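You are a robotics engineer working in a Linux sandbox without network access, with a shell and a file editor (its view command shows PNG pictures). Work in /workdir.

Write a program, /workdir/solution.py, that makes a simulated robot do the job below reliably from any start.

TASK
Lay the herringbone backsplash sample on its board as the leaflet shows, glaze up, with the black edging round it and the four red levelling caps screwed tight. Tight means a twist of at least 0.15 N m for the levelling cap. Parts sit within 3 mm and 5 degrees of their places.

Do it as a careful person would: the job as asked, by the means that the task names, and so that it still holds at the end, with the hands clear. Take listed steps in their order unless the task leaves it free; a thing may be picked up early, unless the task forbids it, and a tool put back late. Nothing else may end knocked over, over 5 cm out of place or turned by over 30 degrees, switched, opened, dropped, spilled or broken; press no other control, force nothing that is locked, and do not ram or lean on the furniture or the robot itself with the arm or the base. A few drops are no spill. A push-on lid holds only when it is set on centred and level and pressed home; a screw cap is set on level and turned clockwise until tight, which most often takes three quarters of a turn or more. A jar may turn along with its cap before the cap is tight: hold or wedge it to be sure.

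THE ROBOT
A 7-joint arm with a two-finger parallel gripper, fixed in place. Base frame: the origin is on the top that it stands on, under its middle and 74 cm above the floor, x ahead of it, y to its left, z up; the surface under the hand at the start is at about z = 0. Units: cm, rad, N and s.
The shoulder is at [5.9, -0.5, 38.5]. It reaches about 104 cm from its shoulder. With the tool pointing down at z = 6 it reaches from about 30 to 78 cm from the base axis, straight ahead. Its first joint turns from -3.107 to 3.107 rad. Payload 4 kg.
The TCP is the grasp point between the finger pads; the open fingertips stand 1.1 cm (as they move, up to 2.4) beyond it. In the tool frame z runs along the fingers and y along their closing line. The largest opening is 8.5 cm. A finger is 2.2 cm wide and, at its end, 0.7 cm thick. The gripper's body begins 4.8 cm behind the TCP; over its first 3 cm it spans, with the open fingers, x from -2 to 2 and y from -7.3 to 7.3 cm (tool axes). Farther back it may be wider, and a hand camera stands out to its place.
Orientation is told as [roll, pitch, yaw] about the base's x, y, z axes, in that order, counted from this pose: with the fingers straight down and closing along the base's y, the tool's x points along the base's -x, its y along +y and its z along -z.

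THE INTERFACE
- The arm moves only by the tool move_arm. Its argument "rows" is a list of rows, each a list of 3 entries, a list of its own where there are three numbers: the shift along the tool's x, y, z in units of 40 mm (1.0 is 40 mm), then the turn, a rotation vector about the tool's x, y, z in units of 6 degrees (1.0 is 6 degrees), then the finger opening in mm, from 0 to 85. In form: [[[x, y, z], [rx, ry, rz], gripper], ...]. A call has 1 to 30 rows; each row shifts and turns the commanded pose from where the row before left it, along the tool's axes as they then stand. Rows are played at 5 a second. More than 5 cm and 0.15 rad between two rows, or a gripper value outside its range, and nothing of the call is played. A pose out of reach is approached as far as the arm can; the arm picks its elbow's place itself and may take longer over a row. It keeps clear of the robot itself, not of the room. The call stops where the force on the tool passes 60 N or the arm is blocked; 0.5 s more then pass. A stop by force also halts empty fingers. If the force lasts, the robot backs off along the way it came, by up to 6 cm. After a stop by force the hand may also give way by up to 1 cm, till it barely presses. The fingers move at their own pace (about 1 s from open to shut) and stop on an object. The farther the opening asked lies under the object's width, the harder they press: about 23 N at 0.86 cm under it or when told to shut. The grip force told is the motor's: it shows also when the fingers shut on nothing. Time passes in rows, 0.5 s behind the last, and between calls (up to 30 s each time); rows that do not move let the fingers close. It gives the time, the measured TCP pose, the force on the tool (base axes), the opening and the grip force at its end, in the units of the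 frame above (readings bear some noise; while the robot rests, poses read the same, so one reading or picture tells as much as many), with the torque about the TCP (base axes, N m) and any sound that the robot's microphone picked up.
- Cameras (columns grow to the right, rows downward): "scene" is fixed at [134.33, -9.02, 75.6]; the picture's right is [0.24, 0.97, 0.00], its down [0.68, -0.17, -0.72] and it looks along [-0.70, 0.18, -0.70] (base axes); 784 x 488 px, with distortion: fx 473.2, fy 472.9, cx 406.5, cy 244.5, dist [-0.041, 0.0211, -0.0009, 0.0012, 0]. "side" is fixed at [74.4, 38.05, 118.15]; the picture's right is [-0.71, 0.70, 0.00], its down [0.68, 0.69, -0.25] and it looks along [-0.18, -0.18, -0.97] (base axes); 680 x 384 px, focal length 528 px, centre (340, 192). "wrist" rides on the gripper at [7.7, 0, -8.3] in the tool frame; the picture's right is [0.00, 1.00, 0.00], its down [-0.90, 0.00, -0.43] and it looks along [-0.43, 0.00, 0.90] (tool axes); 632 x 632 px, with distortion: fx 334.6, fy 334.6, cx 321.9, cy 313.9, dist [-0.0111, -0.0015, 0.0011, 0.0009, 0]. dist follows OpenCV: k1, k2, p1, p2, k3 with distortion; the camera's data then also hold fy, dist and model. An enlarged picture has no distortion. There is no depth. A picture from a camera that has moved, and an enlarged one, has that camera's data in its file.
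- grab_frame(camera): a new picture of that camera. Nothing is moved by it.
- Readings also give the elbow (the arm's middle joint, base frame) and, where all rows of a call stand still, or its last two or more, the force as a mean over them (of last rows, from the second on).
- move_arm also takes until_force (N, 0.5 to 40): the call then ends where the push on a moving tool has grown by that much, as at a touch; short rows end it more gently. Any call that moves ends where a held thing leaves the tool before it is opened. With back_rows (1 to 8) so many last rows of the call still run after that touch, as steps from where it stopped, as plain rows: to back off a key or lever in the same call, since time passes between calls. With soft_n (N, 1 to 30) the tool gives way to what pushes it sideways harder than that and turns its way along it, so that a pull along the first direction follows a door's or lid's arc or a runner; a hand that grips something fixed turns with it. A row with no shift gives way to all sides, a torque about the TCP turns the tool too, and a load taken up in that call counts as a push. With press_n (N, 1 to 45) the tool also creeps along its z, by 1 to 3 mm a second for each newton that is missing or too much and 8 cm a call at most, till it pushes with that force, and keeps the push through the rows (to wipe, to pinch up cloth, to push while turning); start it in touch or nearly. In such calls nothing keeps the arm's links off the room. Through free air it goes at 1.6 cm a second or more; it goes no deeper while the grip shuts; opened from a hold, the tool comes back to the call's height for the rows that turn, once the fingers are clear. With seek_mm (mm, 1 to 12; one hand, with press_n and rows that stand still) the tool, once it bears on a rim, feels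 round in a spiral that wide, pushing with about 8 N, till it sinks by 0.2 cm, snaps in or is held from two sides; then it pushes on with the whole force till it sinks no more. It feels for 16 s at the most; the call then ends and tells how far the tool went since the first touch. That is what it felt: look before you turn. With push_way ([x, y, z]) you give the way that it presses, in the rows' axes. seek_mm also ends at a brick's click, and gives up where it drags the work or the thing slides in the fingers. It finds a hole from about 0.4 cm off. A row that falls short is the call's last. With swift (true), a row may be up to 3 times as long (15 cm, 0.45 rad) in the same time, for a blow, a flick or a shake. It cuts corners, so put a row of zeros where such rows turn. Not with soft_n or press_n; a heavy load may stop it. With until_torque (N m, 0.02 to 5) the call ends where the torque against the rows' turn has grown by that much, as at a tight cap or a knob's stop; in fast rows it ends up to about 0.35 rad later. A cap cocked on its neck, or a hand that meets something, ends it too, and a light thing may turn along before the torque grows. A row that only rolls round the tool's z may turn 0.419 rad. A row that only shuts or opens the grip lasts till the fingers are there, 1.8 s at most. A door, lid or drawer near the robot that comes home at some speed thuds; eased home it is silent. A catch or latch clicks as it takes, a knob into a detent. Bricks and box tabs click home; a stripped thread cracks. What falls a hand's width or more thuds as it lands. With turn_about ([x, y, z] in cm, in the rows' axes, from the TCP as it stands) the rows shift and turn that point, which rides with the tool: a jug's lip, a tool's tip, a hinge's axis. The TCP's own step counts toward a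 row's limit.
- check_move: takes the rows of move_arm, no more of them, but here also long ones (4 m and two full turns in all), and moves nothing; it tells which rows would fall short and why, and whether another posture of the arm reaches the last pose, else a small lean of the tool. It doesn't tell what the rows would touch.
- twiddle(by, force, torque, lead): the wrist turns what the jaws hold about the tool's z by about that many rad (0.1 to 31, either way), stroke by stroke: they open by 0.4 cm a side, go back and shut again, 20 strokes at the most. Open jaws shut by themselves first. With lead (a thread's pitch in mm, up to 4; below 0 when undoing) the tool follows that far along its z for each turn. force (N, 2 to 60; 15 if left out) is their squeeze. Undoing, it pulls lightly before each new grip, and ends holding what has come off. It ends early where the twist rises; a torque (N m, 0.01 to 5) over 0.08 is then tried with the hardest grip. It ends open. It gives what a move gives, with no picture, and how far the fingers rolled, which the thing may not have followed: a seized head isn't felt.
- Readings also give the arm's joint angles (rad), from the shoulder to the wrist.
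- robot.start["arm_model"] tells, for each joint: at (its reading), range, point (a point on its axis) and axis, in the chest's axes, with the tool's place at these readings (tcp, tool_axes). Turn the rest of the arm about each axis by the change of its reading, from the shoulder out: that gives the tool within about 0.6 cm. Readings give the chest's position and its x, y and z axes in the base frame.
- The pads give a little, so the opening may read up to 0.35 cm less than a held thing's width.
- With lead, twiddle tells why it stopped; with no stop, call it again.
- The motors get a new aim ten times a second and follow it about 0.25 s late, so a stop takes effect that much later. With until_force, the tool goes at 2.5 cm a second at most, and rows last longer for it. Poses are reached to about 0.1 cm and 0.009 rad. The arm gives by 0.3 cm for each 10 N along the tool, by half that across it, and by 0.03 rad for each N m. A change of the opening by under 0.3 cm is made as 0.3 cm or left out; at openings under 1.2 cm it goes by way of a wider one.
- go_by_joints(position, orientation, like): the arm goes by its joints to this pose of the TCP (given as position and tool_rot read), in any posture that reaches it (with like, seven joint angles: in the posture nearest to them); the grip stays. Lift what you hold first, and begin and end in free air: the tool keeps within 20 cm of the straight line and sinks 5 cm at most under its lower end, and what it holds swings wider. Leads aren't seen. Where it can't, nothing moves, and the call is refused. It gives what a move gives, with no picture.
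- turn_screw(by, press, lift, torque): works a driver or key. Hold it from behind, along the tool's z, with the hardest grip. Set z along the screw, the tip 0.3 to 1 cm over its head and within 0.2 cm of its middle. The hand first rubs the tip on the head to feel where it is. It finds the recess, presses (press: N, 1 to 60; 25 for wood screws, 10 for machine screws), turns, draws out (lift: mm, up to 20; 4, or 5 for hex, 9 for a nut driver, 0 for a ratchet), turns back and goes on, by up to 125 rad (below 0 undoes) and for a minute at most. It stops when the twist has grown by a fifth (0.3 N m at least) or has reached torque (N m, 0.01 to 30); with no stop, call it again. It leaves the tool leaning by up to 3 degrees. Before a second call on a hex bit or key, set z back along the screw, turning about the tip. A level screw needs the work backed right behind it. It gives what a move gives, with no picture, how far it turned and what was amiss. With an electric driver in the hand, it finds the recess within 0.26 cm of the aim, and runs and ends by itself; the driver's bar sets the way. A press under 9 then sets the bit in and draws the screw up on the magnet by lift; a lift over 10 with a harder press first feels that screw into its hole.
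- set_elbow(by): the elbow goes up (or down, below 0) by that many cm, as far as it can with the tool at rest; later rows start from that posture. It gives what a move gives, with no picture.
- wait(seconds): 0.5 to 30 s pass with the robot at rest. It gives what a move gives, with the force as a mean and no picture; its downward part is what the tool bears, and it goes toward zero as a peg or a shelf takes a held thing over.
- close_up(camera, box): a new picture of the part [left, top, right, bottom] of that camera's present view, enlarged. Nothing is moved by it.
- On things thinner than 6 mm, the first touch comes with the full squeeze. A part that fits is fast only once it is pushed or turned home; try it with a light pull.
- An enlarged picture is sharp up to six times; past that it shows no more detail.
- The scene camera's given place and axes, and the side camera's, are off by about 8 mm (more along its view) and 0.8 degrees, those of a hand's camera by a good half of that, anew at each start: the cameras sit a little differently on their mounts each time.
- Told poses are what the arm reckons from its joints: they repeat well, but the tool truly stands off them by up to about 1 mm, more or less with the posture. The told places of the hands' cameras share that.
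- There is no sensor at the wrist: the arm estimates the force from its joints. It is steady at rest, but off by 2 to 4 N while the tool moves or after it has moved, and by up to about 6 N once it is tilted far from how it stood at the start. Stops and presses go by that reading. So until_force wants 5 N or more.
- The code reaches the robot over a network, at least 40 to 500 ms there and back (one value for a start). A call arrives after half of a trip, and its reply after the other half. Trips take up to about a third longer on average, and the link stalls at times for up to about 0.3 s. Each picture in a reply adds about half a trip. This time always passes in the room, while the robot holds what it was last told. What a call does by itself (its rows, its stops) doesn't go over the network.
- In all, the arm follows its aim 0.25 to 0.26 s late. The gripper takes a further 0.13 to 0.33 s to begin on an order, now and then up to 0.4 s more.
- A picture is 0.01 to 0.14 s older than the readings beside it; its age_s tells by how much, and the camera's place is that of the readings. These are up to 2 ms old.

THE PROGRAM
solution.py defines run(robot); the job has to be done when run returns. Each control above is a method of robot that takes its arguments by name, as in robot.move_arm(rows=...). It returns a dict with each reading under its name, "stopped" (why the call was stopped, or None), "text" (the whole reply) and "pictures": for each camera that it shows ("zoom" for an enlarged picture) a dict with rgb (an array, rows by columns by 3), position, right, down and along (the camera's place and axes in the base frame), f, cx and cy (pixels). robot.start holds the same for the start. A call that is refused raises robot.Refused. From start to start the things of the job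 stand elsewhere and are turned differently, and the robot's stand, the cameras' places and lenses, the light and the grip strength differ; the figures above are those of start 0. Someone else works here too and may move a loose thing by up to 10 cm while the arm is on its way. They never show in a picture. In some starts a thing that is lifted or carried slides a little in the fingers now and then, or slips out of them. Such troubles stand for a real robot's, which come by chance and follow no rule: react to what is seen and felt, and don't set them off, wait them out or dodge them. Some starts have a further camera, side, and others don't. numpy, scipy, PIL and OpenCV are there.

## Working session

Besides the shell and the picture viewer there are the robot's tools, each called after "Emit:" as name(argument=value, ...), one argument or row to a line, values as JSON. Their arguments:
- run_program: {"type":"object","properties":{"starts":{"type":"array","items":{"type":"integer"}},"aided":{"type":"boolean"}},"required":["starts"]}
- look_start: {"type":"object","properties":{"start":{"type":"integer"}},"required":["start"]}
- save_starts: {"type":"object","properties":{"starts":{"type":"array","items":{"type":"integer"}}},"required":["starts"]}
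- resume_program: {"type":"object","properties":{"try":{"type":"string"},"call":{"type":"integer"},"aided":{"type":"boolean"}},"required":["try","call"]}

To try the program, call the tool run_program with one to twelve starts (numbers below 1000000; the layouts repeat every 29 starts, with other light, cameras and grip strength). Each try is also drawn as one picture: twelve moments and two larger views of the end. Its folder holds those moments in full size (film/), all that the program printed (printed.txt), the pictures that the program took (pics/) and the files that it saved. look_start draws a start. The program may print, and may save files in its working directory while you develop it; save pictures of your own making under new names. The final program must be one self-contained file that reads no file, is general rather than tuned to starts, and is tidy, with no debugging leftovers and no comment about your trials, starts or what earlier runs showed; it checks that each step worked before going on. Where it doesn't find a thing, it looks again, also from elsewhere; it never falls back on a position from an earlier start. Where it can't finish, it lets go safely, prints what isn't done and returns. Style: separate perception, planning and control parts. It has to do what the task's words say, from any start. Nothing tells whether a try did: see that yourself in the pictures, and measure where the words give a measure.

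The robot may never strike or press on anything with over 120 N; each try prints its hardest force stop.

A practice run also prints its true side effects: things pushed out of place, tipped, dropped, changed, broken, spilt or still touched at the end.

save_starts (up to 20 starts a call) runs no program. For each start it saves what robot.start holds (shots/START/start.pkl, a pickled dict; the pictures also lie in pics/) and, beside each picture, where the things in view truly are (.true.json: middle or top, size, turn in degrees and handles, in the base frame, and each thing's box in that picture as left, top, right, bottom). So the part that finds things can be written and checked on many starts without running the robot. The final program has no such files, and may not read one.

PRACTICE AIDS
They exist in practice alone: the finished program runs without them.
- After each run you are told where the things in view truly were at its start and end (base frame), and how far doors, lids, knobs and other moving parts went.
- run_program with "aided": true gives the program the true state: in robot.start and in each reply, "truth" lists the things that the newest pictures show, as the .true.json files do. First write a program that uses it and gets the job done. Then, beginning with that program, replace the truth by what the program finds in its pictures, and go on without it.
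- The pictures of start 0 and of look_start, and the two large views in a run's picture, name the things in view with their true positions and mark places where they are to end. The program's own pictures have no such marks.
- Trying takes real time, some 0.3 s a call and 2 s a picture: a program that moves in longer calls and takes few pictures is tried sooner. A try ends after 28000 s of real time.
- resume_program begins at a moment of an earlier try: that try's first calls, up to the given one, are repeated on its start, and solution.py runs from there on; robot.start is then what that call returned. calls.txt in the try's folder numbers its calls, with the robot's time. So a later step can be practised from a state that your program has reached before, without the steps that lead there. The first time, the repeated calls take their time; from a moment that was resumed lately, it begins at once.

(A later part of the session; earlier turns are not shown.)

```bash
cd /workdir && grep -il -E 'crack|thud' runs/01[789]*/texts.txt; grep -h -i -E 'sound' runs/01[789]*/texts.txt | sort | uniq -c | sort -rn | head; ls runs/019_start2908 | head -20; ls shots | head -40 | tr '\n' ' '; sed -n 1,400p src/b_perception.py
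```

```text
calls.txt
film
film.png
log.txt
pics
printed.txt
solution.py
stock27.pkl
texts.txt
0 1 10 11 12 13 14 15 16 17 18 19 2 20 21 22 23 24 25 26 27 28 3 4 5 6 7 8 9 # ======================================================================================================
# Perception
# ======================================================================================================

class View:
    """A picture, the camera that took it, and the pixels that are hidden by things near the camera."""

    def __init__(self, picture):
        self.rgb = np.asarray(picture["rgb"], np.float32)
        left, _, right = np.linalg.svd(np.column_stack([picture[k] for k in ("right", "down", "along")]))
        self.told = self.camera = Frame(left @ right, np.array(picture["position"], float))
        self.focal = np.array([picture["f"], picture.get("fy", picture["f"])])
        self.middle = np.array([picture["cx"], picture["cy"]]) - 0.5
        self.distortion = np.array(picture.get("dist", np.zeros(5)), float)
        self.open = np.full(self.rgb.shape[:2], 255, np.uint8)
        self.tool = None

    def project(self, points, camera=None):
        """Pixels and depths of points in the base frame."""
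        x, y, depth = np.moveaxis((camera or self.camera).local(points), -1, 0)
        x, y = x / np.maximum(depth, 0.3), y / np.maximum(depth, 0.3)
        k1, k2, p1, p2, k3 = self.distortion
        r2 = np.minimum(x * x + y * y, 2.5)
        gain = 1 + r2 * (k1 + r2 * (k2 + r2 * k3))
        cx, cy = np.clip(x, -1.5, 1.5), np.clip(y, -1.5, 1.5)
        bent = np.stack([x * gain + 2 * p1 * cx * cy + p2 * (r2 + 2 * cx * cx),
                         y * gain + p1 * (r2 + 2 * cy * cy) + 2 * p2 * cx * cy], axis=-1)
        return bent * self.focal + self.middle, depth

    def sample(self, points, blur=0.0):
        """The colours at points in the base frame, and whether each is in sight."""
        points = np.asarray(points, float)
        pixels, depth = self.project(points.reshape(len(points), -1, 3))
        pixels = np.where(depth[..., None] > 0.3, np.clip(pixels, -9, 9999), -9).astype(np.float32)
        rgb = cv2.GaussianBlur(self.rgb, (0, 0), blur) if blur > 0.3 else self.rgb
        colours = cv2.remap(rgb, pixels, None, cv2.INTER_LINEAR, borderMode=cv2.BORDER_REPLICATE)
        seen = cv2.remap(self.open, pixels, None, cv2.INTER_LINEAR) == 255
        return colours.reshape(points.shape), seen.reshape(points.shape[:-1])

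    def without(self, *solids):
        """This view with the convex solids, given by their corners, masked out."""
        view = copy.copy(self)
        view.open = self.open.copy()
        for corners in solids:
            local = self.camera.local(corners)
            near, far = local[local[:, 2] < 0.5], local[local[:, 2] >= 0.5]
            cuts = [a + (b - a) * (0.5 - a[2]) / (b[2] - a[2]) for a in near for b in far]
            if len(far):
                pixels = self.project(self.camera(np.vstack([far, *cuts])))[0]
                cv2.fillConvexPoly(view.open, cv2.convexHull(np.clip(pixels, -3e4, 3e4).astype(np.int32)), 0)
        return view


def hand_solids(opening):
    """The parts of the hand that the wrist camera sees, in the tool's frame, with a margin."""
    half, tip = opening / 2, fingertip(opening)
    solids = [box_corners((-3.9, 3.0), (-4.2, 4.2), (-9.0, -6.5))]
    for side in (-1, 1):
        pad = box_corners((-1.3, 1.3), (side * (half - 0.15), side * (half + 1.0)), (tip + 0.2, tip - 4.0))
        knuckle = box_corners((-1.7, 1.7), (side * (half - 0.2), side * (half + 3.2)), (tip - 3.6,))
        root = box_corners((-2.2, 2.2), (side * 0.6, side * 7.6), (-7.0,))
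        solids += [pad, np.vstack([knuckle, root])]
    return solids


def shades(rgb):
    """Lightness, greenness and yellowness, as logarithms so that differences ignore the exposure."""
    r, g, b = np.moveaxis(np.log(rgb + 12), -1, 0)
    return np.stack([(r + g + b) / 3, g - r, (r + g) / 2 - b], axis=-1)


class Plan:
    """A view redrawn from straight above, true to scale at one height."""

    def __init__(self, view, height, scale, centre=None, radius=None):
        above = view.camera.origin[2] - height
        ahead = view.camera.axes[:2, 2] * above * 0.5
        self.centre = view.camera.origin[:2] + ahead if centre is None else np.asarray(centre)[:2]
        self.scale, self.height = scale, height
        self.half = int((radius or min(1.3 * above, 64)) * scale)
        columns, rows = np.meshgrid(*[np.arange(2 * self.half + 1)] * 2)
        self.points = self.point(columns, rows)
        colours, self.seen = view.sample(self.points, blur=0.35 * view.focal[0] / above / scale)
        self.shades = shades(colours)

    def point(self, column, row, angle=0.0):
        """The place of a pixel of this plan, or of the plan as turned() gives it."""
        local = np.stack([column - self.half, row - self.half, 0 * np.asarray(row)], axis=-1) / self.scale
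        return Frame.level(*self.centre, self.height, angle)(local)

    def turned(self, image, angle):
        """The image with the direction `angle` along its rows."""
        turn = Frame.level(0, 0, 0, angle).axes[:2, :2]
        matrix = np.column_stack([turn, self.half - turn @ [self.half, self.half]])
        return cv2.warpAffine(image, matrix, image.shape[:2], flags=cv2.INTER_LINEAR | cv2.WARP_INVERSE_MAP)

    def shifted(self, image, along, across):
        """At each pixel, the image's value that many cm further on."""
        return np.roll(image, (-round(across * self.scale), -round(along * self.scale)), axis=(0, 1))

    def mean(self, image, along, across):
        return cv2.blur(image, (int(along * self.scale) | 1, int(across * self.scale) | 1))

    def disc(self, diameter):
        return cv2.getStructuringElement(cv2.MORPH_ELLIPSE, (int(diameter * self.scale) | 1,) * 2)

    def peaks(self, score, least, angle):
        """(score, frame on the table) for each local maximum of a turned score image."""
        rows, columns = np.nonzero((score > least) & (score >= cv2.dilate(score, np.ones((7, 7)))))
        return [(float(score[r, c]), Frame.level(*self.point(c, r, angle)[:2], 0, angle))
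                for r, c in zip(rows, columns)]


def best_apart(candidates, length, width):
    """Of (score, frame) pairs, the best ones whose middles lie outside each other's rectangle."""
    kept = []
    for score, frame in sorted(candidates, key=lambda c: -c[0]):
        if all(rectangle_distance(other, length, width, frame.origin) > 0 for _, other in kept):
            kept.append((score, frame))
    return kept


# ------------------------------------------------------------------------------------------ outlines

def edge_strength(colour, step):
    """How much an RGB step from inside to outside looks like the edge of a thing of that colour."""
    r, g, b = np.moveaxis(step, -1, 0)
    light = (r + g + b) / 3
    if colour == "white":
        return np.maximum(-light, 0.3 * light)
    if colour == "green":
        return 1.5 * np.maximum(r - g, 0) + 0.4 * np.abs(light)
    if colour == "red":
        return np.maximum(g - r, 0)
    if colour == "black":
        return np.maximum(light, 0)
    return np.maximum(b - r, 0) + 0.5 * np.maximum(-light, 0)


def side_pieces(start, end, normal, count):
    """A straight edge as `count` pieces of sample points, each with its outward normal."""
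    share = (np.arange(count)[:, None] + np.linspace(0.1, 0.9, 7)) / count
    points = np.asarray(start, float) + share[..., None] * np.subtract(end, start)
    return [(piece, np.array(normal, float)) for piece in points]


def box_outline(kind, eye, held=False):
    """An edging's contour or a tile's top face, for an eye given in the part's frame.

    On a held tile, the edge that stands out toward the eye is the one where its glaze ends.
    """
    half, pieces = np.array([kind.length, kind.width]) / 2, []
    foot = 0.05 if kind.shape == "edging" else GLAZE_FOOT if held else kind.height - 0.07
    for axis, sign in itertools.product((0, 1), (-1, 1)):
        normal, along = np.eye(3)[axis] * sign, np.eye(3)[1 - axis]
        shoulder = EDGING_SHOULDER if kind.shape == "edging" and axis == 1 else kind.height - 0.07
        middle = normal * half[axis] + UP * (foot if eye @ normal > half[axis] else shoulder)
        span = along * (half[1 - axis] - 0.35)
        count = int(np.clip(round(half[1 - axis] * 1.2), 2, 8))
        pieces += side_pieces(middle - span, middle + span, normal, count)
    return pieces


def cap_outline(eye):
    """The contour of a cap: its flange where the body leaves it free, and the far rim of its top."""
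    def off_axis(point, height):
        return np.linalg.norm((eye + (point - eye) * (height - eye[2]) / (point[2] - eye[2]))[:2])

    pieces, body, flange = [], CAP.grip_width / 2 - 0.03, CAP.width / 2
    for angle in np.linspace(0, 2 * np.pi, 24, endpoint=False):
        normal = direction(angle)
        arc = np.array([direction(angle + a) for a in np.linspace(-0.1, 0.1, 7)])
        low = arc * flange + UP * (0.03 if eye @ normal > flange else CAP_FLANGE)
        if min(off_axis(low[3], z) for z in np.linspace(0.7, CAP.height, 8)) > body + 0.1:
            pieces.append((low, normal))
        top = arc * body + UP * CAP.height
        if eye @ normal < body and off_axis(top[3], CAP_FLANGE) > flange + 0.15:
            pieces.append((top, normal))
    return pieces


def rim_outline(eye):
    """Of each strip of the board's rim, the upper edge that is turned away from the eye."""
    middle, pieces = np.array([*RIM_MIDDLE, RIM_TOP - 0.03]), []
    for axis, sign in itertools.product((0, 1), (-1, 1)):
        outward, along = np.eye(3)[axis] * sign, np.eye(3)[1 - axis] * RIM_INSIDE[1 - axis]
        beyond = (eye - middle) @ outward - RIM_INSIDE[axis] - RIM_WIDTH / 2
        edge = middle + outward * (RIM_INSIDE[axis] + (RIM_WIDTH if beyond < 0 else 0))
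        if abs(beyond) < 1.3 * (eye[2] - RIM_TOP):
            pieces += side_pieces(edge - along, edge + along, outward * (1 if beyond < 0 else -1), 10)
    return pieces


@dataclass
class Fit:
    frame: Frame
    support: float  # the share of the outline in sight that was found where the frame puts it
    sighted: float  # the share of the outline in sight


def fit_outline(view, pieces, colour, frame, spread, searched=(0, 1, 5)):
    """Moves a frame till the outline lies on the picture's edges.

    `spread` tells how far each of its six freedoms may be off. Those in `searched` are tried out on a
    grid first; a robust least-squares fit of all of them follows.
    """
    if len(pieces) < 4:
        return Fit(frame, 0.0, 0.0)
    points, normals = (np.array(part) for part in zip(*pieces))
    spread, change = np.array(spread, float), np.zeros(6)
    for searching in (True, False):
        now = frame.nudged(change)
        world, outward, middles = now(points), normals @ now.axes.T, points.mean(axis=1)
        pixels = view.project(now(middles))[0]
        across = (view.project(world[:, -1])[0] - view.project(world[:, 0])[0])[:, ::-1] * [1, -1]
        per_cm = ((view.project(now(middles) + 0.02 * outward)[0] - pixels) * across).sum(axis=1) / 0.02
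        across /= np.where(np.abs(per_cm) < 1e-6, 1e-6, per_cm)[:, None]
        slopes = np.stack([((view.project(frame.nudged(change + 1e-3 * unit)(middles))[0] - pixels)
                            * across).sum(axis=1) / 1e-3 for unit in np.eye(6)], axis=1)
        slopes = np.clip(slopes, -25, 25)
        grain = float(np.clip(np.median(np.linalg.norm(across, axis=1)), 0.04, 0.3))
        step, reach = grain / 2, 0.2 + 4 * grain
        if searching:
            reach += np.percentile(np.abs(slopes[:, searched]) @ spread[list(searched)], 90)
        offsets = np.arange(-round(reach / step), round(reach / step) + 1) * step
        colours, seen = view.sample(world[:, None] + offsets[None, :, None, None] * outward[:, None, None])
        profile, seen = colours.mean(axis=2), seen.all(axis=2)
        rise = sum(np.roll(profile, -k, axis=1) - np.roll(profile, k, axis=1) for k in (1, 2, 3)) / 3
        strength = edge_strength(colour, rise) / (profile.mean(axis=(1, 2))[:, None] + 30)
        seen = cv2.erode(seen.astype(np.uint8), np.ones((1, 7)), borderValue=0) > 0
        strength = (strength * seen).astype(np.float32)
        rows, window, start = np.arange(len(points)), 0.06 + 1.5 * grain, np.zeros(6)
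        if searching:
            start, coarseness = search_grid(strength, step, slopes, spread, searched)
            window += coarseness
        expected = slopes @ start
        nearby = np.abs(offsets - expected[:, None]) <= window
        peak = np.clip(np.argmax(strength * nearby, axis=1), 1, len(offsets) - 2)
        before, at, after = (strength[rows, peak + k] for k in (-1, 0, 1))
        found = offsets[peak] + step * np.clip((after - before) / (2 * (2 * at - before - after) + 1e-6), -1, 1)
        sighted = (seen | ~nearby).all(axis=1) & nearby.any(axis=1)
        usable = sighted & (at > 0.035) & (at >= np.maximum(before, after))
        noise, move = 0.02 + 0.5 * grain, start
        for _ in range(8):
            weights = usable / (noise ** 2 + (found - slopes @ move) ** 2)
            prior = 1 / np.maximum(spread, 1e-5) ** 2
            move = np.linalg.solve(slopes.T * weights @ slopes + np.diag(prior),
                                   slopes.T * weights @ found - prior * change)
        change = change + move
    agreeing = usable & (np.abs(found - slopes @ move) < 0.05 + grain)
    return Fit(frame.nudged(change), agreeing.sum() / max(sighted.sum(), 4), sighted.mean())


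def search_grid(strength, step, slopes, spread, searched):
    """The change of the searched freedoms that puts most of an outline on edges, and the grid's pitch."""
    sway = np.percentile(np.abs(slopes), 90, axis=0) * spread
    pitch = max(2 * step, sway[list(searched)].max() / 12)
    axes = [np.linspace(-1, 1, 2 * int(np.ceil(sway[i] / pitch)) + 1) * spread[i] if i in searched else [0.0]
            for i in range(6)]
    grid = np.stack(np.meshgrid(*axes), axis=-1).reshape(-1, 6)
    votes = cv2.dilate(strength / (strength + 0.2), np.ones((1, int(1.5 * pitch / step) | 1)))
    index = np.clip(np.rint(grid @ slopes.T / step).astype(int) + votes.shape[1] // 2, 0, votes.shape[1] - 1)
    score = votes[np.arange(len(votes)), index].mean(axis=1)
    score -= 0.01 * np.linalg.norm(grid / np.maximum(spread, 1e-5), axis=1)
    return grid[np.argmax(score)], pitch


def fit_part(view, kind, frame, spread, searched=(0, 1, 5)):
    eye = frame.local(view.camera.origin)
    pieces = cap_outline(eye) if kind is CAP else box_outline(kind, eye)
    return fit_outline(view, pieces, kind.colour, frame, spread, searched)


def fit_resting(view, kind, frame, slack):
    """Fits a part that lies level, up to `slack` from the frame."""
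    turn = 0.0 if kind is CAP else min(0.12, 2 * slack / kind.length)
    return fit_part(view, kind, frame, (slack, slack, 0, 0, 0, turn))


def fit_board(view, board, slack):
    pieces = rim_outline(board.local(view.camera.origin))
    return fit_outline(view, pieces, "wood", board, (slack, slack, 0, 0, 0, slack / 25))


def board_is_at(view, board):
    """Whether what a view shows of the rim is where the frame puts it."""
    fit = fit_board(view, board, 0.5)
    shift = np.linalg.norm(fit.frame.origin - board.origin)
    return fit.sighted < 0.12 or (fit.support > 0.45 and shift < 0.25)


# --------------------------------------------------------------------------------------------- parts

def face_and_ground(view, kind, frame):
    """The shades on a part's top, and the median shade of what lies round it."""
    x, y = np.meshgrid(np.linspace(-1, 1, 15), np.linspace(-1, 1, 9))
    half = np.array([kind.length / 2, kind.width / 2, 0])
    grid = np.stack([x, y, 0 * x], axis=-1).reshape(-1, 3)
    face, on_face = view.sample(frame(grid * (half - [0.3, 0.3, 0]) + UP * kind.height))
    ring = grid[np.abs(grid).max(axis=1) == 1] * (half + [1.0, 1.0, 0])
    ground, on_ground = view.sample(frame(ring))
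    if on_face.mean() < 0.4 or on_ground.mean() < 0.3:
        return None, None
    return shades(face[on_face]), np.median(shades(ground[on_ground]), axis=0)


def is_grey(shade):
    return abs(shade[1]) < 0.22 and abs(shade[2]) < 0.28 and shade[0] > 3.5


def is_red(shade):
    return (shade[..., 1] < -0.5) & (shade[..., 2] < -0.85 * shade[..., 1])


def tile_colour(view, kind, frame):
    """'green', 'white' or None. Glare can make a green tile look white, never the other way round."""
    face, ground = face_and_ground(view, kind, frame)
    if face is None:
        return None
    greenness = face[:, 1] - np.clip(ground[1], -0.08, 0.1)
    if np.percentile(greenness, 85) > 0.13 and np.percentile(greenness, 15) > -0.12:
        return "green"
    lighter = np.percentile(face[:, 0], 25) - ground[0]
    return "white" if lighter > 0.08 and is_grey(np.median(face, axis=0)) else None


def find_tiles(view, **region):
    """Tiles that lie at z = 0, found as rectangles of edges."""
    plan = Plan(view, 0.9, 4, **region)
    layers = np.ascontiguousarray(plan.shades[..., :2], np.float32)
    seen = cv2.erode(plan.seen.astype(np.float32), np.ones((3, 3)))
    slopes = [cv2.Sobel(layers, cv2.CV_32F, *order) / 4 * seen[..., None] for order in ((1, 0), (0, 1))]
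    candidates = {WHITE: [], WHITE_HALF: []}
    for angle in np.radians(np.arange(0, 180, 6)):
        c, s = np.cos(angle), np.sin(angle)
        along = np.linalg.norm(slopes[0] * c + slopes[1] * s, axis=2).astype(np.float32)
        across = np.linalg.norm(slopes[1] * c - slopes[0] * s, axis=2).astype(np.float32)
        excess = plan.turned(along - across, angle)
        ends, sides = np.maximum(excess, 0), np.maximum(-excess, 0)
        ends = plan.mean(cv2.dilate(ends / (ends + 0.07), np.ones((1, 3))), 0, 4)
        sides = plan.mean(cv2.dilate(sides / (sides + 0.07), np.ones((3, 1))), 4, 0)
        for kind, found in candidates.items():
            stretch = (kind.length - kind.width) / 2
            scores = [plan.shifted(ends, sign * kind.length / 2, 0) for sign in (-1, 1)]
            scores += [plan.shifted(sides, x, sign * kind.width / 2) for x in (-stretch, stretch) for sign in (-1, 1)]
            found += plan.peaks((np.min(scores, axis=0) + np.mean(scores, axis=0)) / 2, 0.55, angle)
    parts = []
    for size, found in candidates.items():
        for _, frame in best_apart(found, 3, 3)[:24]:
            colour = tile_colour(view, size, frame)
            if colour:
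                kind = next(k for k in TILES if k.colour == colour and k.length == size.length)
                fit = fit_resting(view, kind, frame, 0.7)
                if fit.support > 0.6 and fit.sighted > 0.7:
                    parts.append(Part(kind, fit.frame, fit.support))
    return parts


def is_edging(view, kind, frame, on_table=True):
    """Whether a bar shows at the frame that is darker than its sides and ends where it should."""
    def patch(along, across):
        colours, seen = view.sample(frame(box_corners(along, across, (0.8,))).reshape(len(along), -1, 3))
        return np.where(seen, np.log(colours.max(axis=2) + 12), np.nan), colours

    half, width = kind.length / 2, np.linspace(-0.6, 0.6, 7)
    along = np.linspace(0.8 - half, half - 0.8, 16)
    core = patch(along, width)[0].min(axis=1)
    sides = [patch(along, sign * np.linspace(1.2, 2.4, 5)) for sign in (-1, 1)]
    contrast = np.minimum(*(light.max(axis=1) for light, _ in sides)) - core
    ends = [patch(sign * (half + np.array([0.8, 1.4, 2.0])), width)[0].min(axis=1).max() for sign in (-1, 1)]
    if np.isnan(contrast).mean() > 0.4 or np.isnan(ends).any():
        return False
    left, right = (np.median(shades(colours[np.arange(len(along)), np.nan_to_num(light).argmax(axis=1)]), axis=0)
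                   for light, colours in sides)
    contrast = np.nanpercentile(contrast, 10)
    bare = is_grey(left) and is_grey(right) and np.abs(left - right)[1:].max() < 0.12
    return contrast > 0.45 and min(ends) - np.nanmedian(core) > 0.65 * contrast and (bare or not on_table)


def find_edgings(view, **region):
    """Edgings that lie at z = 0, found as dark lines of the right length with bare ends."""
    plan = Plan(view, 0.8, 3, **region)
    light = np.ascontiguousarray(plan.shades[..., 0], np.float32)
    usual = cv2.morphologyEx(cv2.morphologyEx(light, cv2.MORPH_CLOSE, plan.disc(5)), cv2.MORPH_OPEN, plan.disc(9))
    dark = (np.clip((usual - light - 0.25) / 0.4, 0, 1) * plan.seen).astype(np.float32)
    bare = ((1 - dark) * plan.seen).astype(np.float32)
    candidates = {LONG_EDGING: [], SHORT_EDGING: []}
    for angle in np.radians(np.arange(0, 180, 2)):
        turned, free = plan.turned(dark, angle), plan.mean(plan.turned(bare, angle), 0.9, 0.9)
        line = plan.mean(cv2.dilate(turned, np.ones((3, 1))), 3, 0)
        for kind, found in candidates.items():
            half = kind.length / 2
            weakest = np.min([plan.shifted(line, x, 0) for x in np.linspace(1.7 - half, half - 1.7, 7)], axis=0)
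            ends = np.minimum(plan.shifted(free, half + 1.5, 0), plan.shifted(free, -half - 1.5, 0))
            found += plan.peaks(np.minimum(weakest, ends) * (0.5 + plan.mean(turned, kind.length, 1.4) / 2),
                                0.45, angle)
    parts = []
    for kind, found in candidates.items():
        for _, frame in best_apart(found, kind.length, 3.6)[:8]:
            fit = fit_part(view, kind, frame, (1.6, 0.9, 0, 0, 0, 0.04))
```

```bash
cd /workdir && sed -n 400,745p src/b_perception.py; sed -n 296,340p src/c_planning.py
```

```text
            fit = fit_part(view, kind, frame, (1.6, 0.9, 0, 0, 0, 0.04))
            if fit.support > 0.55 and fit.sighted > 0.7 and is_edging(view, kind, fit.frame, on_table=not region):
                parts.append(Part(kind, fit.frame, fit.support))
    return parts


def find_caps(view, **region):
    """Caps, found as red patches of the right size; the score tells how well they match an upright one."""
    plan = Plan(view, 1.3, 4, **region)
    red = is_red(plan.shades) & plan.seen
    count, _, stats, middles = cv2.connectedComponentsWithStats(red.astype(np.uint8))
    parts = []
    for (_, _, width, height, area), middle in zip(stats[1:count], middles[1:count]):
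        if 5.5 < area / plan.scale ** 2 < 26 and max(width, height) < 8 * plan.scale:
            fit = fit_resting(view, CAP, Frame.level(*plan.point(*middle)[:2]), 0.9)
            fit = fit_resting(view, CAP, fit.frame, 0.2)
            if fit.sighted > 0.7 and fit.support > 0.2:
                parts.append(Part(CAP, fit.frame, fit.support))
    return parts


FINDERS = {"tile": find_tiles, "edging": find_edgings, "cap": find_caps}


def overlaps(one, other):
    margin = 0.8 if one.kind.shape == other.kind.shape == "edging" else 0.0
    return min(part_distance(one, other.frame.origin), part_distance(other, one.frame.origin)) < margin


def find_parts(views, board, shapes=FINDERS):
    """The parts that lie on the table round the board."""
    sightings = [part for shape in shapes for view in views for part in FINDERS[shape](view)]
    return merge_sightings([part for part in sightings if 0.5 < board_distance(board, part.frame.origin) < 65])


def merge_sightings(sightings):
    """One part for each group of sightings at the same spot; those seen often and well score highest."""
    groups = []
    for part in sorted(sightings, key=lambda p: -p.score - 0.01 * p.kind.length):
        group = next((g for g in groups if g[0].kind.shape == part.kind.shape and overlaps(g[0], part)), None)
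        if group is None:
            groups.append([part])
        else:
            group.append(part)
    parts = []
    for group in groups:
        sizes = [[p for p in group if p.kind.length == length] for length in {p.kind.length for p in group}]
        alike = max(sizes, key=lambda same: sum(p.score for p in same) * same[0].kind.length)
        kind = next((p.kind for p in alike if p.kind.colour == "green"), alike[0].kind)
        parts.append(Part(kind, alike[0].frame, sum(p.score for p in alike)))
    return parts


def fit_in_space(views, kind, frame):
    """Fits all six freedoms of a tile or an edging in each view, then finds the pose that suits them all."""
    tilt, corners, drawn = min(0.15, 1.5 / kind.length), part_corners(kind)[1::2], []
    roll = 0.15 if kind.shape == "tile" else 0.0
    for view in views:
        frame = fit_part(view, kind, frame, (0.4, 0.4, 0.8, roll, tilt, 0.03), (0, 1, 2)).frame
        drawn.append(view.project(frame(corners))[0])

    def misses(change):
        pixels = [view.project(frame.nudged(change)(corners))[0] for view in views]
        return np.append(np.subtract(pixels, drawn), change[3] / (roll + 1e-3))

    return frame.nudged(least_squares(misses, np.zeros(6), loss="soft_l1").x)


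def find_stray(views, kind, near, known):
    """The frame of a part that may lean or lie on other things, within some 12 cm of a point; or None.

    The finder is run on planes at several heights and leans, and what it finds is tried in all views.
    """
    if kind is CAP:
        return find_stray_cap(views, near, known)
    leans = [np.zeros(3)] + [0.22 * direction(way) for way in np.arange(6) * np.pi / 3 if kind.shape == "tile"]
    best, least = None, 0.5
    for view, height, lean in itertools.product(views, (0.0, 1.1, 2.3), leans):
        plane, seen_from_plane = Frame.level(*near[:2], height).nudged([0, 0, 0, *lean]), copy.copy(view)
        seen_from_plane.camera = plane.inverse() * view.camera
        for part in FINDERS[kind.shape](seen_from_plane, centre=(0, 0), radius=13 + kind.length / 2):
            if part.kind.length != kind.length:
                continue
            frame = fit_in_space([view, *views], kind, plane * part.frame)
            if frame(part_corners(kind))[:, 2].min() < -0.6 or any(is_same(Part(kind, frame), p) for p in known):
                continue
            colours = [tile_colour(other, kind, frame) for other in views]
            if kind.shape == "tile" and ("green" in colours) != (kind.colour == "green"):
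                continue
            score = np.mean([fit_resting(other, kind, frame, 0.1).support for other in views])
            score -= 0.01 * np.linalg.norm((frame.origin - near)[:2])
            if score > least:
                best, least = frame, score
    return best


def settled(kind, frame):
    """A stray's frame without the lean and the height above the table that are too small to be real."""
    if frame.lean > (0.2 if kind is CAP else 0.35 / kind.length):
        return frame
    x, y, z = frame(UP * kind.height / 2) - UP * kind.height / 2
    return Frame.level(x, y, z if z > 0.5 else 0.0, frame.angle)


def is_same(one, other):
    turn = np.abs(wrap(one.frame.angle - other.frame.angle + one.kind.turns)).min()
    shift = np.abs(one.frame.origin - other.frame.origin)
    return one.kind.length == other.kind.length and turn < 0.1 and max(shift) < 0.7


def find_stray_cap(views, near, known):
    """A cap in any attitude, by matching its silhouette with the red in the views. Its frame's y is level."""
    solids, patches = cap_solids(), []
    for view in views:
        view = view.without(*(part.frame(solid * 1.1) for part in known if part.kind is CAP for solid in solids))
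        count, labels, stats, middles = cv2.connectedComponentsWithStats(
            (is_red(shades(view.rgb)) & (view.open > 0)).astype(np.uint8))
        pixel, depth = view.project(near)
        scale = view.focal[0] / depth
        gaps = [np.linalg.norm(middles[i] - pixel) / scale if i and 3 < stats[i, cv2.CC_STAT_AREA] / scale ** 2 < 22
                else np.inf for i in range(count)]
        if min(gaps) > 16:
            return None
        middle = middles[np.argmin(gaps)]
        corner = np.maximum(middle - 4 * scale, 0).astype(int)
        crop = np.s_[corner[1]:corner[1] + int(8 * scale), corner[0]:corner[0] + int(8 * scale)]
        patches.append((view, middle, corner, labels[crop] == np.argmin(gaps), view.open[crop] > 0))

    def frame_of(values):
        x, y, z, way, lean = values
        return Frame.level(x, y, z, way).nudged([0, 0, 0, 0, lean, 0]).nudged([0, 0, -1.3, 0, 0, 0])

    def mismatch(values):
        total = 0.0
        for view, _, corner, red, seen in patches:
            drawn = np.zeros(red.shape, np.uint8)
            for solid in solids:
                pixels = np.clip(view.project(frame_of(values)(solid))[0] - corner, -999, 999) * 16
                cv2.fillConvexPoly(drawn, cv2.convexHull(pixels.astype(np.int32)), 1, shift=4)
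            total += ((drawn != red) & seen).sum() / red.sum() / len(patches)
        return total

    centre = least_squares(lambda point: np.ravel([view.project(point)[0] - middle for view, middle, *_ in patches]),
                           near).x
    starts = [np.array([*centre, way, lean]) for way in np.arange(12) * np.pi / 6 for lean in (0.05, 0.6, 1.75, 3.0)]
    steps = np.vstack([np.zeros(5), np.diag([0.25, 0.25, 0.4, 0.4, 0.2])])
    best = min((minimize(mismatch, start, method="Nelder-Mead", options={"initial_simplex": start + steps, "maxfev": 300})
                for start in sorted(starts, key=mismatch)[:6]), key=lambda result: result.fun)
    x, y, z, way, lean = best.x
    return frame_of((x, y, z, way + np.pi * (wrap(lean) < 0), abs(wrap(lean)))) if best.fun < 0.3 else None


def fit_held(view, kind, expected):
    """The frame of a tile or cap between the fingers: as expected, unless it has clearly slid along them or tipped."""
    hold, eye = expected.inverse() * view.tool, expected.local(view.camera.origin)
    pivot = Frame.level(*hold([0, 0, fingertip(kind.grip_width) - 0.35]), hold.angle + np.pi)
    outline = cap_outline(eye) if kind is CAP else box_outline(kind, eye, held=True)
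    pieces = [(pivot.local(points), normal @ pivot.axes) for points, normal in outline]

    def fit(spread, searched):
        return fit_outline(view, pieces, kind.colour, expected * pivot, spread, searched)

    best = replace(fit((0.2, 0.05, 0.15, 0.002, 0.015, 0.005), (0, 2)), frame=expected * pivot)
    for along in (1.5, 4.0):
        moved = fit((along, 0.1, 0.1, 0.02, 0.25 if kind.length > kind.width else 0.05, 0.02), (0, 4))
        if moved.support > max(best.support + 0.15, 0.7):
            best = moved
    return best.frame * pivot.inverse()


def is_in_place(view, part):
    """Whether a laid part shows where it belongs."""
    if part.kind.shape == "edging":
        line = np.outer(np.linspace(-0.48, 0.48, 30) * part.kind.length, (1, 0, 0)) + UP * EDGING_SHOULDER
        colours, seen = view.sample(part.frame(line[:, None] + np.outer((-0.4, 0, 0.4), (0, 1, 0))))
        dark = colours.max(axis=2).min(axis=1) < 70
        return seen[:, 1].mean() > 0.3 and dark[seen[:, 1]].mean() > 0.85
    fit = fit_resting(view, part.kind, part.frame, 0.5)
    return fit.support > 0.5 and np.linalg.norm(fit.frame.origin - part.frame.origin) < 0.3


# --------------------------------------------------------------------------- board, leaflet and table

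def find_board(views, former=None):
    """The board's frame from its wooden rim, or None. Its former frame, else the spacers, tell the way round.

    Before the camera is calibrated, the board may seem to lie somewhat nearer or farther than it does.
    """
    best, nearnesses = None, (0,) if former else (0, -1.5, 1.5, -3, 3)
    for told, nearer in itertools.product(views, nearnesses):
        view = copy.copy(told)
        view.camera = told.camera.nudged([0, 0, nearer, 0, 0, 0])
        plan = Plan(view, RIM_TOP, 2)
        warmth = np.ascontiguousarray(plan.shades[..., 2] - plan.shades[..., 1], np.float32)
        warmth = cv2.morphologyEx(warmth, cv2.MORPH_TOPHAT, plan.disc(3))
        warmth = (np.clip(warmth / 0.25, 0, 1) * plan.seen).astype(np.float32)
        x, y = RIM_INSIDE + RIM_WIDTH / 2
        candidates = []
        for angle in np.radians(np.arange(0, 180, 3)):
            turned = plan.turned(warmth, angle)
            long = plan.mean(cv2.dilate(turned, np.ones((3, 1))), 2 * x, 0)
            short = plan.mean(cv2.dilate(turned, np.ones((1, 3))), 0, 2 * y)
            strips = [plan.shifted(long, 0, sign * y) for sign in (-1, 1)]
            strips += [plan.shifted(short, sign * x, 0) for sign in (-1, 1)]
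            score = (np.min(strips, axis=0) + np.mean(strips, axis=0)) / 2 - plan.mean(turned, 2 * x - 3, 2 * y - 3)
            candidates += plan.peaks(score, 0.35, angle)
        for _, middle in best_apart(candidates, 10, 10)[:3]:
            fit = fit_board(view, middle * Frame.level(*-RIM_MIDDLE), 1.2)
            if fit.support > 0.6 and fit.sighted > 0.6:
                other = fit.frame * Frame.level(*2 * RIM_MIDDLE, 0, np.pi)
                likely = [np.mean(shades(view.sample(b(SPACERS))[0])[:, 2]) for b in (fit.frame, other)]
                score = fit.support * fit.sighted + abs(likely[0] - likely[1])
                if former:
                    likely = [np.cos(b.angle - former.angle) for b in (fit.frame, other)]
                if best is None or score > best[0]:
                    best = score, (fit.frame, other)[int(np.argmax(likely))]


def spacer_pixels(view, board):
    """The middles of the yellow patches on the bare board."""
    bed, seen = view.sample(board(SPACERS + [1.5, 1.5, BED - SPACER_HEIGHT]))
    if seen.sum() < 4:
        return np.zeros((0, 2))
    r, g, b = np.moveaxis((view.rgb + 3) / (np.median(bed[seen], axis=0) + 3), -1, 0)
    yellow = ((r - b) > 0.4 * (r + b)) & (g > 0.55 * r) & (r > 0.2)
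    count, labels, stats, middles = cv2.connectedComponentsWithStats(yellow.astype(np.uint8))
    cut = set(labels[cv2.erode(view.open, np.ones((5, 5)), borderValue=0) == 0])
    scale = view.focal[0] / view.camera.origin[2]
    return np.array([middles[i] for i in range(1, count)
                     if i not in cut and 0.15 < stats[i, cv2.CC_STAT_AREA] / scale ** 2 < 3]).reshape(-1, 2)


def calibrate(views, board):
    """The wrist camera's mounting error and the board's frame, from the spacers in several views.

    Also gives the number of spacers that agree with the result.
    """
    def residuals(values, pairs):
        frame = board * Frame.level(values[6], values[7], 0, values[8])
        misses = [values[:6] / [0.5, 0.5, 0.5, 0.01, 0.01, 0.01] * 0.02]
        for view, (spacers, pixels) in zip(views, pairs):
            drawn, depth = view.project(frame(spacers), view.told.nudged(values[:6]))
            misses.append(((drawn - pixels) * depth[:, None] / view.focal * np.minimum(1, 20 / depth[:, None])).ravel())
        return np.concatenate(misses)

    def match(values, tolerance):
        frame, pairs = board * Frame.level(values[6], values[7], 0, values[8]), []
        for view, pixels in zip(views, patches):
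            drawn, depth = view.project(frame(SPACERS), view.told.nudged(values[:6]))
            pixels = np.vstack([pixels, [[1e5, 1e5]]])
            gaps = np.linalg.norm(drawn[:, None] - pixels, axis=2) * depth[:, None] / view.focal[0]
            near = gaps.min(axis=1) < tolerance
            pairs.append((SPACERS[near], pixels[gaps.argmin(axis=1)[near]]))
        return pairs

    def solve(values):
        for tolerance, noise in ((1.9, 0.2), (0.8, 0.05), (0.25, 0.03)):
            pairs = match(values, tolerance)
            values = least_squares(residuals, values, args=(pairs,), loss="soft_l1", f_scale=noise).x
        return sum(len(spacers) for spacers, _ in match(values, 0.1)), values

    patches = [spacer_pixels(view, board) for view in views]
    guesses = [np.zeros(9)] + [1.8 * sign * np.eye(9)[index] for index in (2, 6, 7) for sign in (-1, 1)]
    agreeing, values = max(map(solve, guesses), key=lambda result: result[0])
    return values[:6], board * Frame.level(values[6], values[7], 0, values[8]), agreeing


def find_leaflet(views, board):
    """The leaflet's frame, by matching the coarse look of its print in the views; or None."""
    across, up = np.meshgrid(np.arange(-20.25, 21, 1.5), np.arange(0.75, 29.5, 1.5))
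    ink = sum(darkness * np.clip((w / 2 - np.abs(across - x)) / 1.5 + 0.5, 0, 1)
              * np.clip((h / 2 - np.abs(up - y)) / 1.5 + 0.5, 0, 1) for x, y, w, h, darkness in SHEET_PRINT).ravel()
    sheet = np.stack([-up * np.sin(SHEET_LEAN), across, 0.2 + up * np.cos(SHEET_LEAN)], axis=-1).reshape(-1, 3)

    def likeness(poses, stride):
        c, s = np.cos(poses[:, 2:]), np.sin(poses[:, 2:])
        x, y, z = sheet[::stride].T
        points = np.stack([poses[:, :1] + c * x - s * y, poses[:, 1:2] + s * x + c * y, z + 0 * c], axis=-1)
        total = np.zeros(len(poses))
        for view in views:
            colours, seen = view.sample(points, blur=view.focal[0] * 0.006)
            count = seen.sum(axis=1, keepdims=True) + 1e-6
            light, paper = [(v - (v * seen).sum(axis=1, keepdims=True) / count) * seen
                            for v in (colours.mean(axis=2), -ink[None, ::stride])]
            norm = np.sqrt(((light ** 2).sum(axis=1) + 100 * count[:, 0]) * (paper ** 2).sum(axis=1)) + 1e-6
            total += np.maximum((light * paper).sum(axis=1) / norm, 0) ** 2 * seen.mean(axis=1)
        return total

    steps = np.arange(-45, 46, 2.0)
    poses = np.array([(*(board.origin[:2] + (x, y)), np.arctan2(-y, -x) + turn) for x in steps for y in steps
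                      if 12 < np.hypot(x, y) < 46 for turn in np.radians(np.arange(-50, 51, 10))])
    scores = np.concatenate([likeness(chunk, 3) for chunk in np.array_split(poses, 8)])
    poses = poses[np.argsort(-scores)[:12]]
    around = np.array(list(itertools.product((-1, 0, 1), repeat=3))) * [1, 1, 0.08]
    for size in (1.0, 1.0, 0.5, 0.5, 0.25, 0.25):
        tried = poses[:, None] + around * size
        scores = likeness(tried.reshape(-1, 3), 1).reshape(len(poses), -1)
        poses = tried[np.arange(len(poses)), scores.argmax(axis=1)]
    x, y, angle = poses[np.argmax(scores.max(axis=1))]
    return Frame.level(x, y, 0, angle) if scores.max() > 0.2 else None


class Table:
    """Where the table top was seen bare or under a part, and where other things stand on it."""

    def __init__(self, views, board, leaflet, parts):
        plans = [Plan(view, 0, 2, board.origin, 85) for view in views]
        self.plan, points = plans[0], plans[0].points
        gaps = np.min([board_distance(board, points)] + [part_distance(p, points) for p in parts], axis=0)
        beside, top = (gaps > 1.0) & (gaps < 2.5), gaps < 1.0
        for plan in plans:
            if (beside & plan.seen).sum() < 200:
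                continue
            off = plan.shades - np.median(plan.shades[beside & plan.seen], axis=0)
            rough = cv2.morphologyEx(off.astype(np.float32), cv2.MORPH_GRADIENT, np.ones((3, 3))).max(axis=2)
            plain = (plan.seen & (rough < 0.12) & (np.abs(off[..., 1:]).max(axis=2) < 0.1)
                     & (off[..., 0] > -0.45) & (off[..., 0] < 0.25))
            plain = cv2.morphologyEx(plain.astype(np.uint8), cv2.MORPH_OPEN, np.ones((3, 3)))
            count, labels = cv2.connectedComponents(plain, connectivity=4)
            touching = np.bincount(labels[beside], minlength=count) > 40
            top |= touching[labels] & (labels > 0)
        top = cv2.morphologyEx(top.astype(np.uint8), cv2.MORPH_CLOSE, self.plan.disc(3))
        whole = cv2.fillConvexPoly(np.zeros_like(top), cv2.convexHull(cv2.findNonZero(top)), 1)
        stand = rectangle_distance(leaflet * Frame.level(-STAND_DEPTH / 2, 0), STAND_DEPTH, SHEET_WIDTH, points)
        clutter = cv2.morphologyEx((whole - top) * (stand > 6), cv2.MORPH_OPEN, self.plan.disc(2.5))
        self.inset = cv2.distanceTransform(top, cv2.DIST_L2, 3) / self.plan.scale
        self.from_clutter = np.minimum(cv2.distanceTransform(1 - clutter, cv2.DIST_L2, 3) / self.plan.scale, 50)

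    def _read(self, image, points):
        index = np.rint((np.asarray(points)[..., :2] - self.plan.centre) * self.plan.scale) + self.plan.half
        index = np.clip(index.astype(int), 0, 2 * self.plan.half)
        return image[index[..., 1], index[..., 0]]

    def room(self, points):
        """How far the points are inside the known table top."""
        return self._read(self.inset, points)

    def clutter_distance(self, points):
        return self._read(self.from_clutter, points)


        gaps = [leaflet_distance(self.scene.leaflet, centres) - balls[:, 3],
                leaflet_distance(self.scene.leaflet, links) - 5.5,
                np.linalg.norm(centres[..., :2] - self.linkage.shoulder[:2], axis=-1) - 7.5 - balls[:, 3]]
        if self.scene.table:
            clutter = prism_distance(self.scene.table.clutter_distance(centres), centres[..., 2] - CLUTTER_HEIGHT)
            gaps.append(np.maximum(clutter - balls[:, 3] + CLEARANCE, LEAST_CLEARANCE + 0.01))
        return np.where(easy, np.concatenate(gaps, axis=1).min(axis=1), -9.0)

    def strain(self, poses, opening, lift=6.0):
        """What it costs to work at each pose and to rise from it; infinite where that can't be done."""
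        rows = np.array([coordinates(pose) for pose in poses])
        gap = np.minimum(self.clearance(rows, opening), self.clearance(rows + [0, 0, lift, 0, 0, 0], opening))
        twist = np.abs(rows[:, 3] - np.arctan2(rows[:, 1], rows[:, 0]))
        cost = twist + 6 * np.maximum(twist - 1.7, 0) + np.maximum(4 - gap, 0) + 25 * (gap < CLEARANCE)
        return np.where(gap >= LEAST_CLEARANCE, cost, np.inf)

    def body_is_clear(self, pose, part, opening):
        """Whether the hand behind its fingers stays off the table, the board and the other parts."""
        body = hand_balls(opening)
        body = body[body[:, 2] < -2]
        centres = pose(body[:, :3])
        return (np.minimum(self.scene.low_distance(centres, part), centres[:, 2]) - body[:, 3]).min() > 0.2

    def finger_room(self, pose, part):
        """The room beside the fingers as they hold the part; none if the hand's body meets something low."""
        if not self.body_is_clear(pose, part, part.kind.grip_width):
            return 0.0
        for room in (1.4, 1.0, 0.7, 0.5):
            fingers = np.vstack([finger_points(part.kind.grip_width + 2 * out, (0, 0.8, 1.6, 2.4, 3.2))
                                 for out in (0, room / 2, room)])
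            if self.scene.low_distance(pose(fingers), part).min() > 0:
                return room
        return 0.0

    def grips(self, part, pitches):
        """(cost, hold, opening) for the grips that suit the part where it lies, the best first."""
        options = righting_holds(part.frame.lean) if part.is_toppled else holds(part.kind, pitches, part.astray)
        costs, ways = zip(*options)
        costs = costs + 5 * part.failures * np.random.default_rng(part.failures).random(len(costs))
        costs += self.strain([part.frame * hold for hold in ways], part.kind.grip_width + 1.4)
        for index in np.argsort(costs)[:np.isfinite(costs).sum()]:
            room = self.finger_room(part.frame * ways[index], part)
            if room:
                yield costs[index] + 3 * (1.4 - room), ways[index], part.kind.grip_width + room
```

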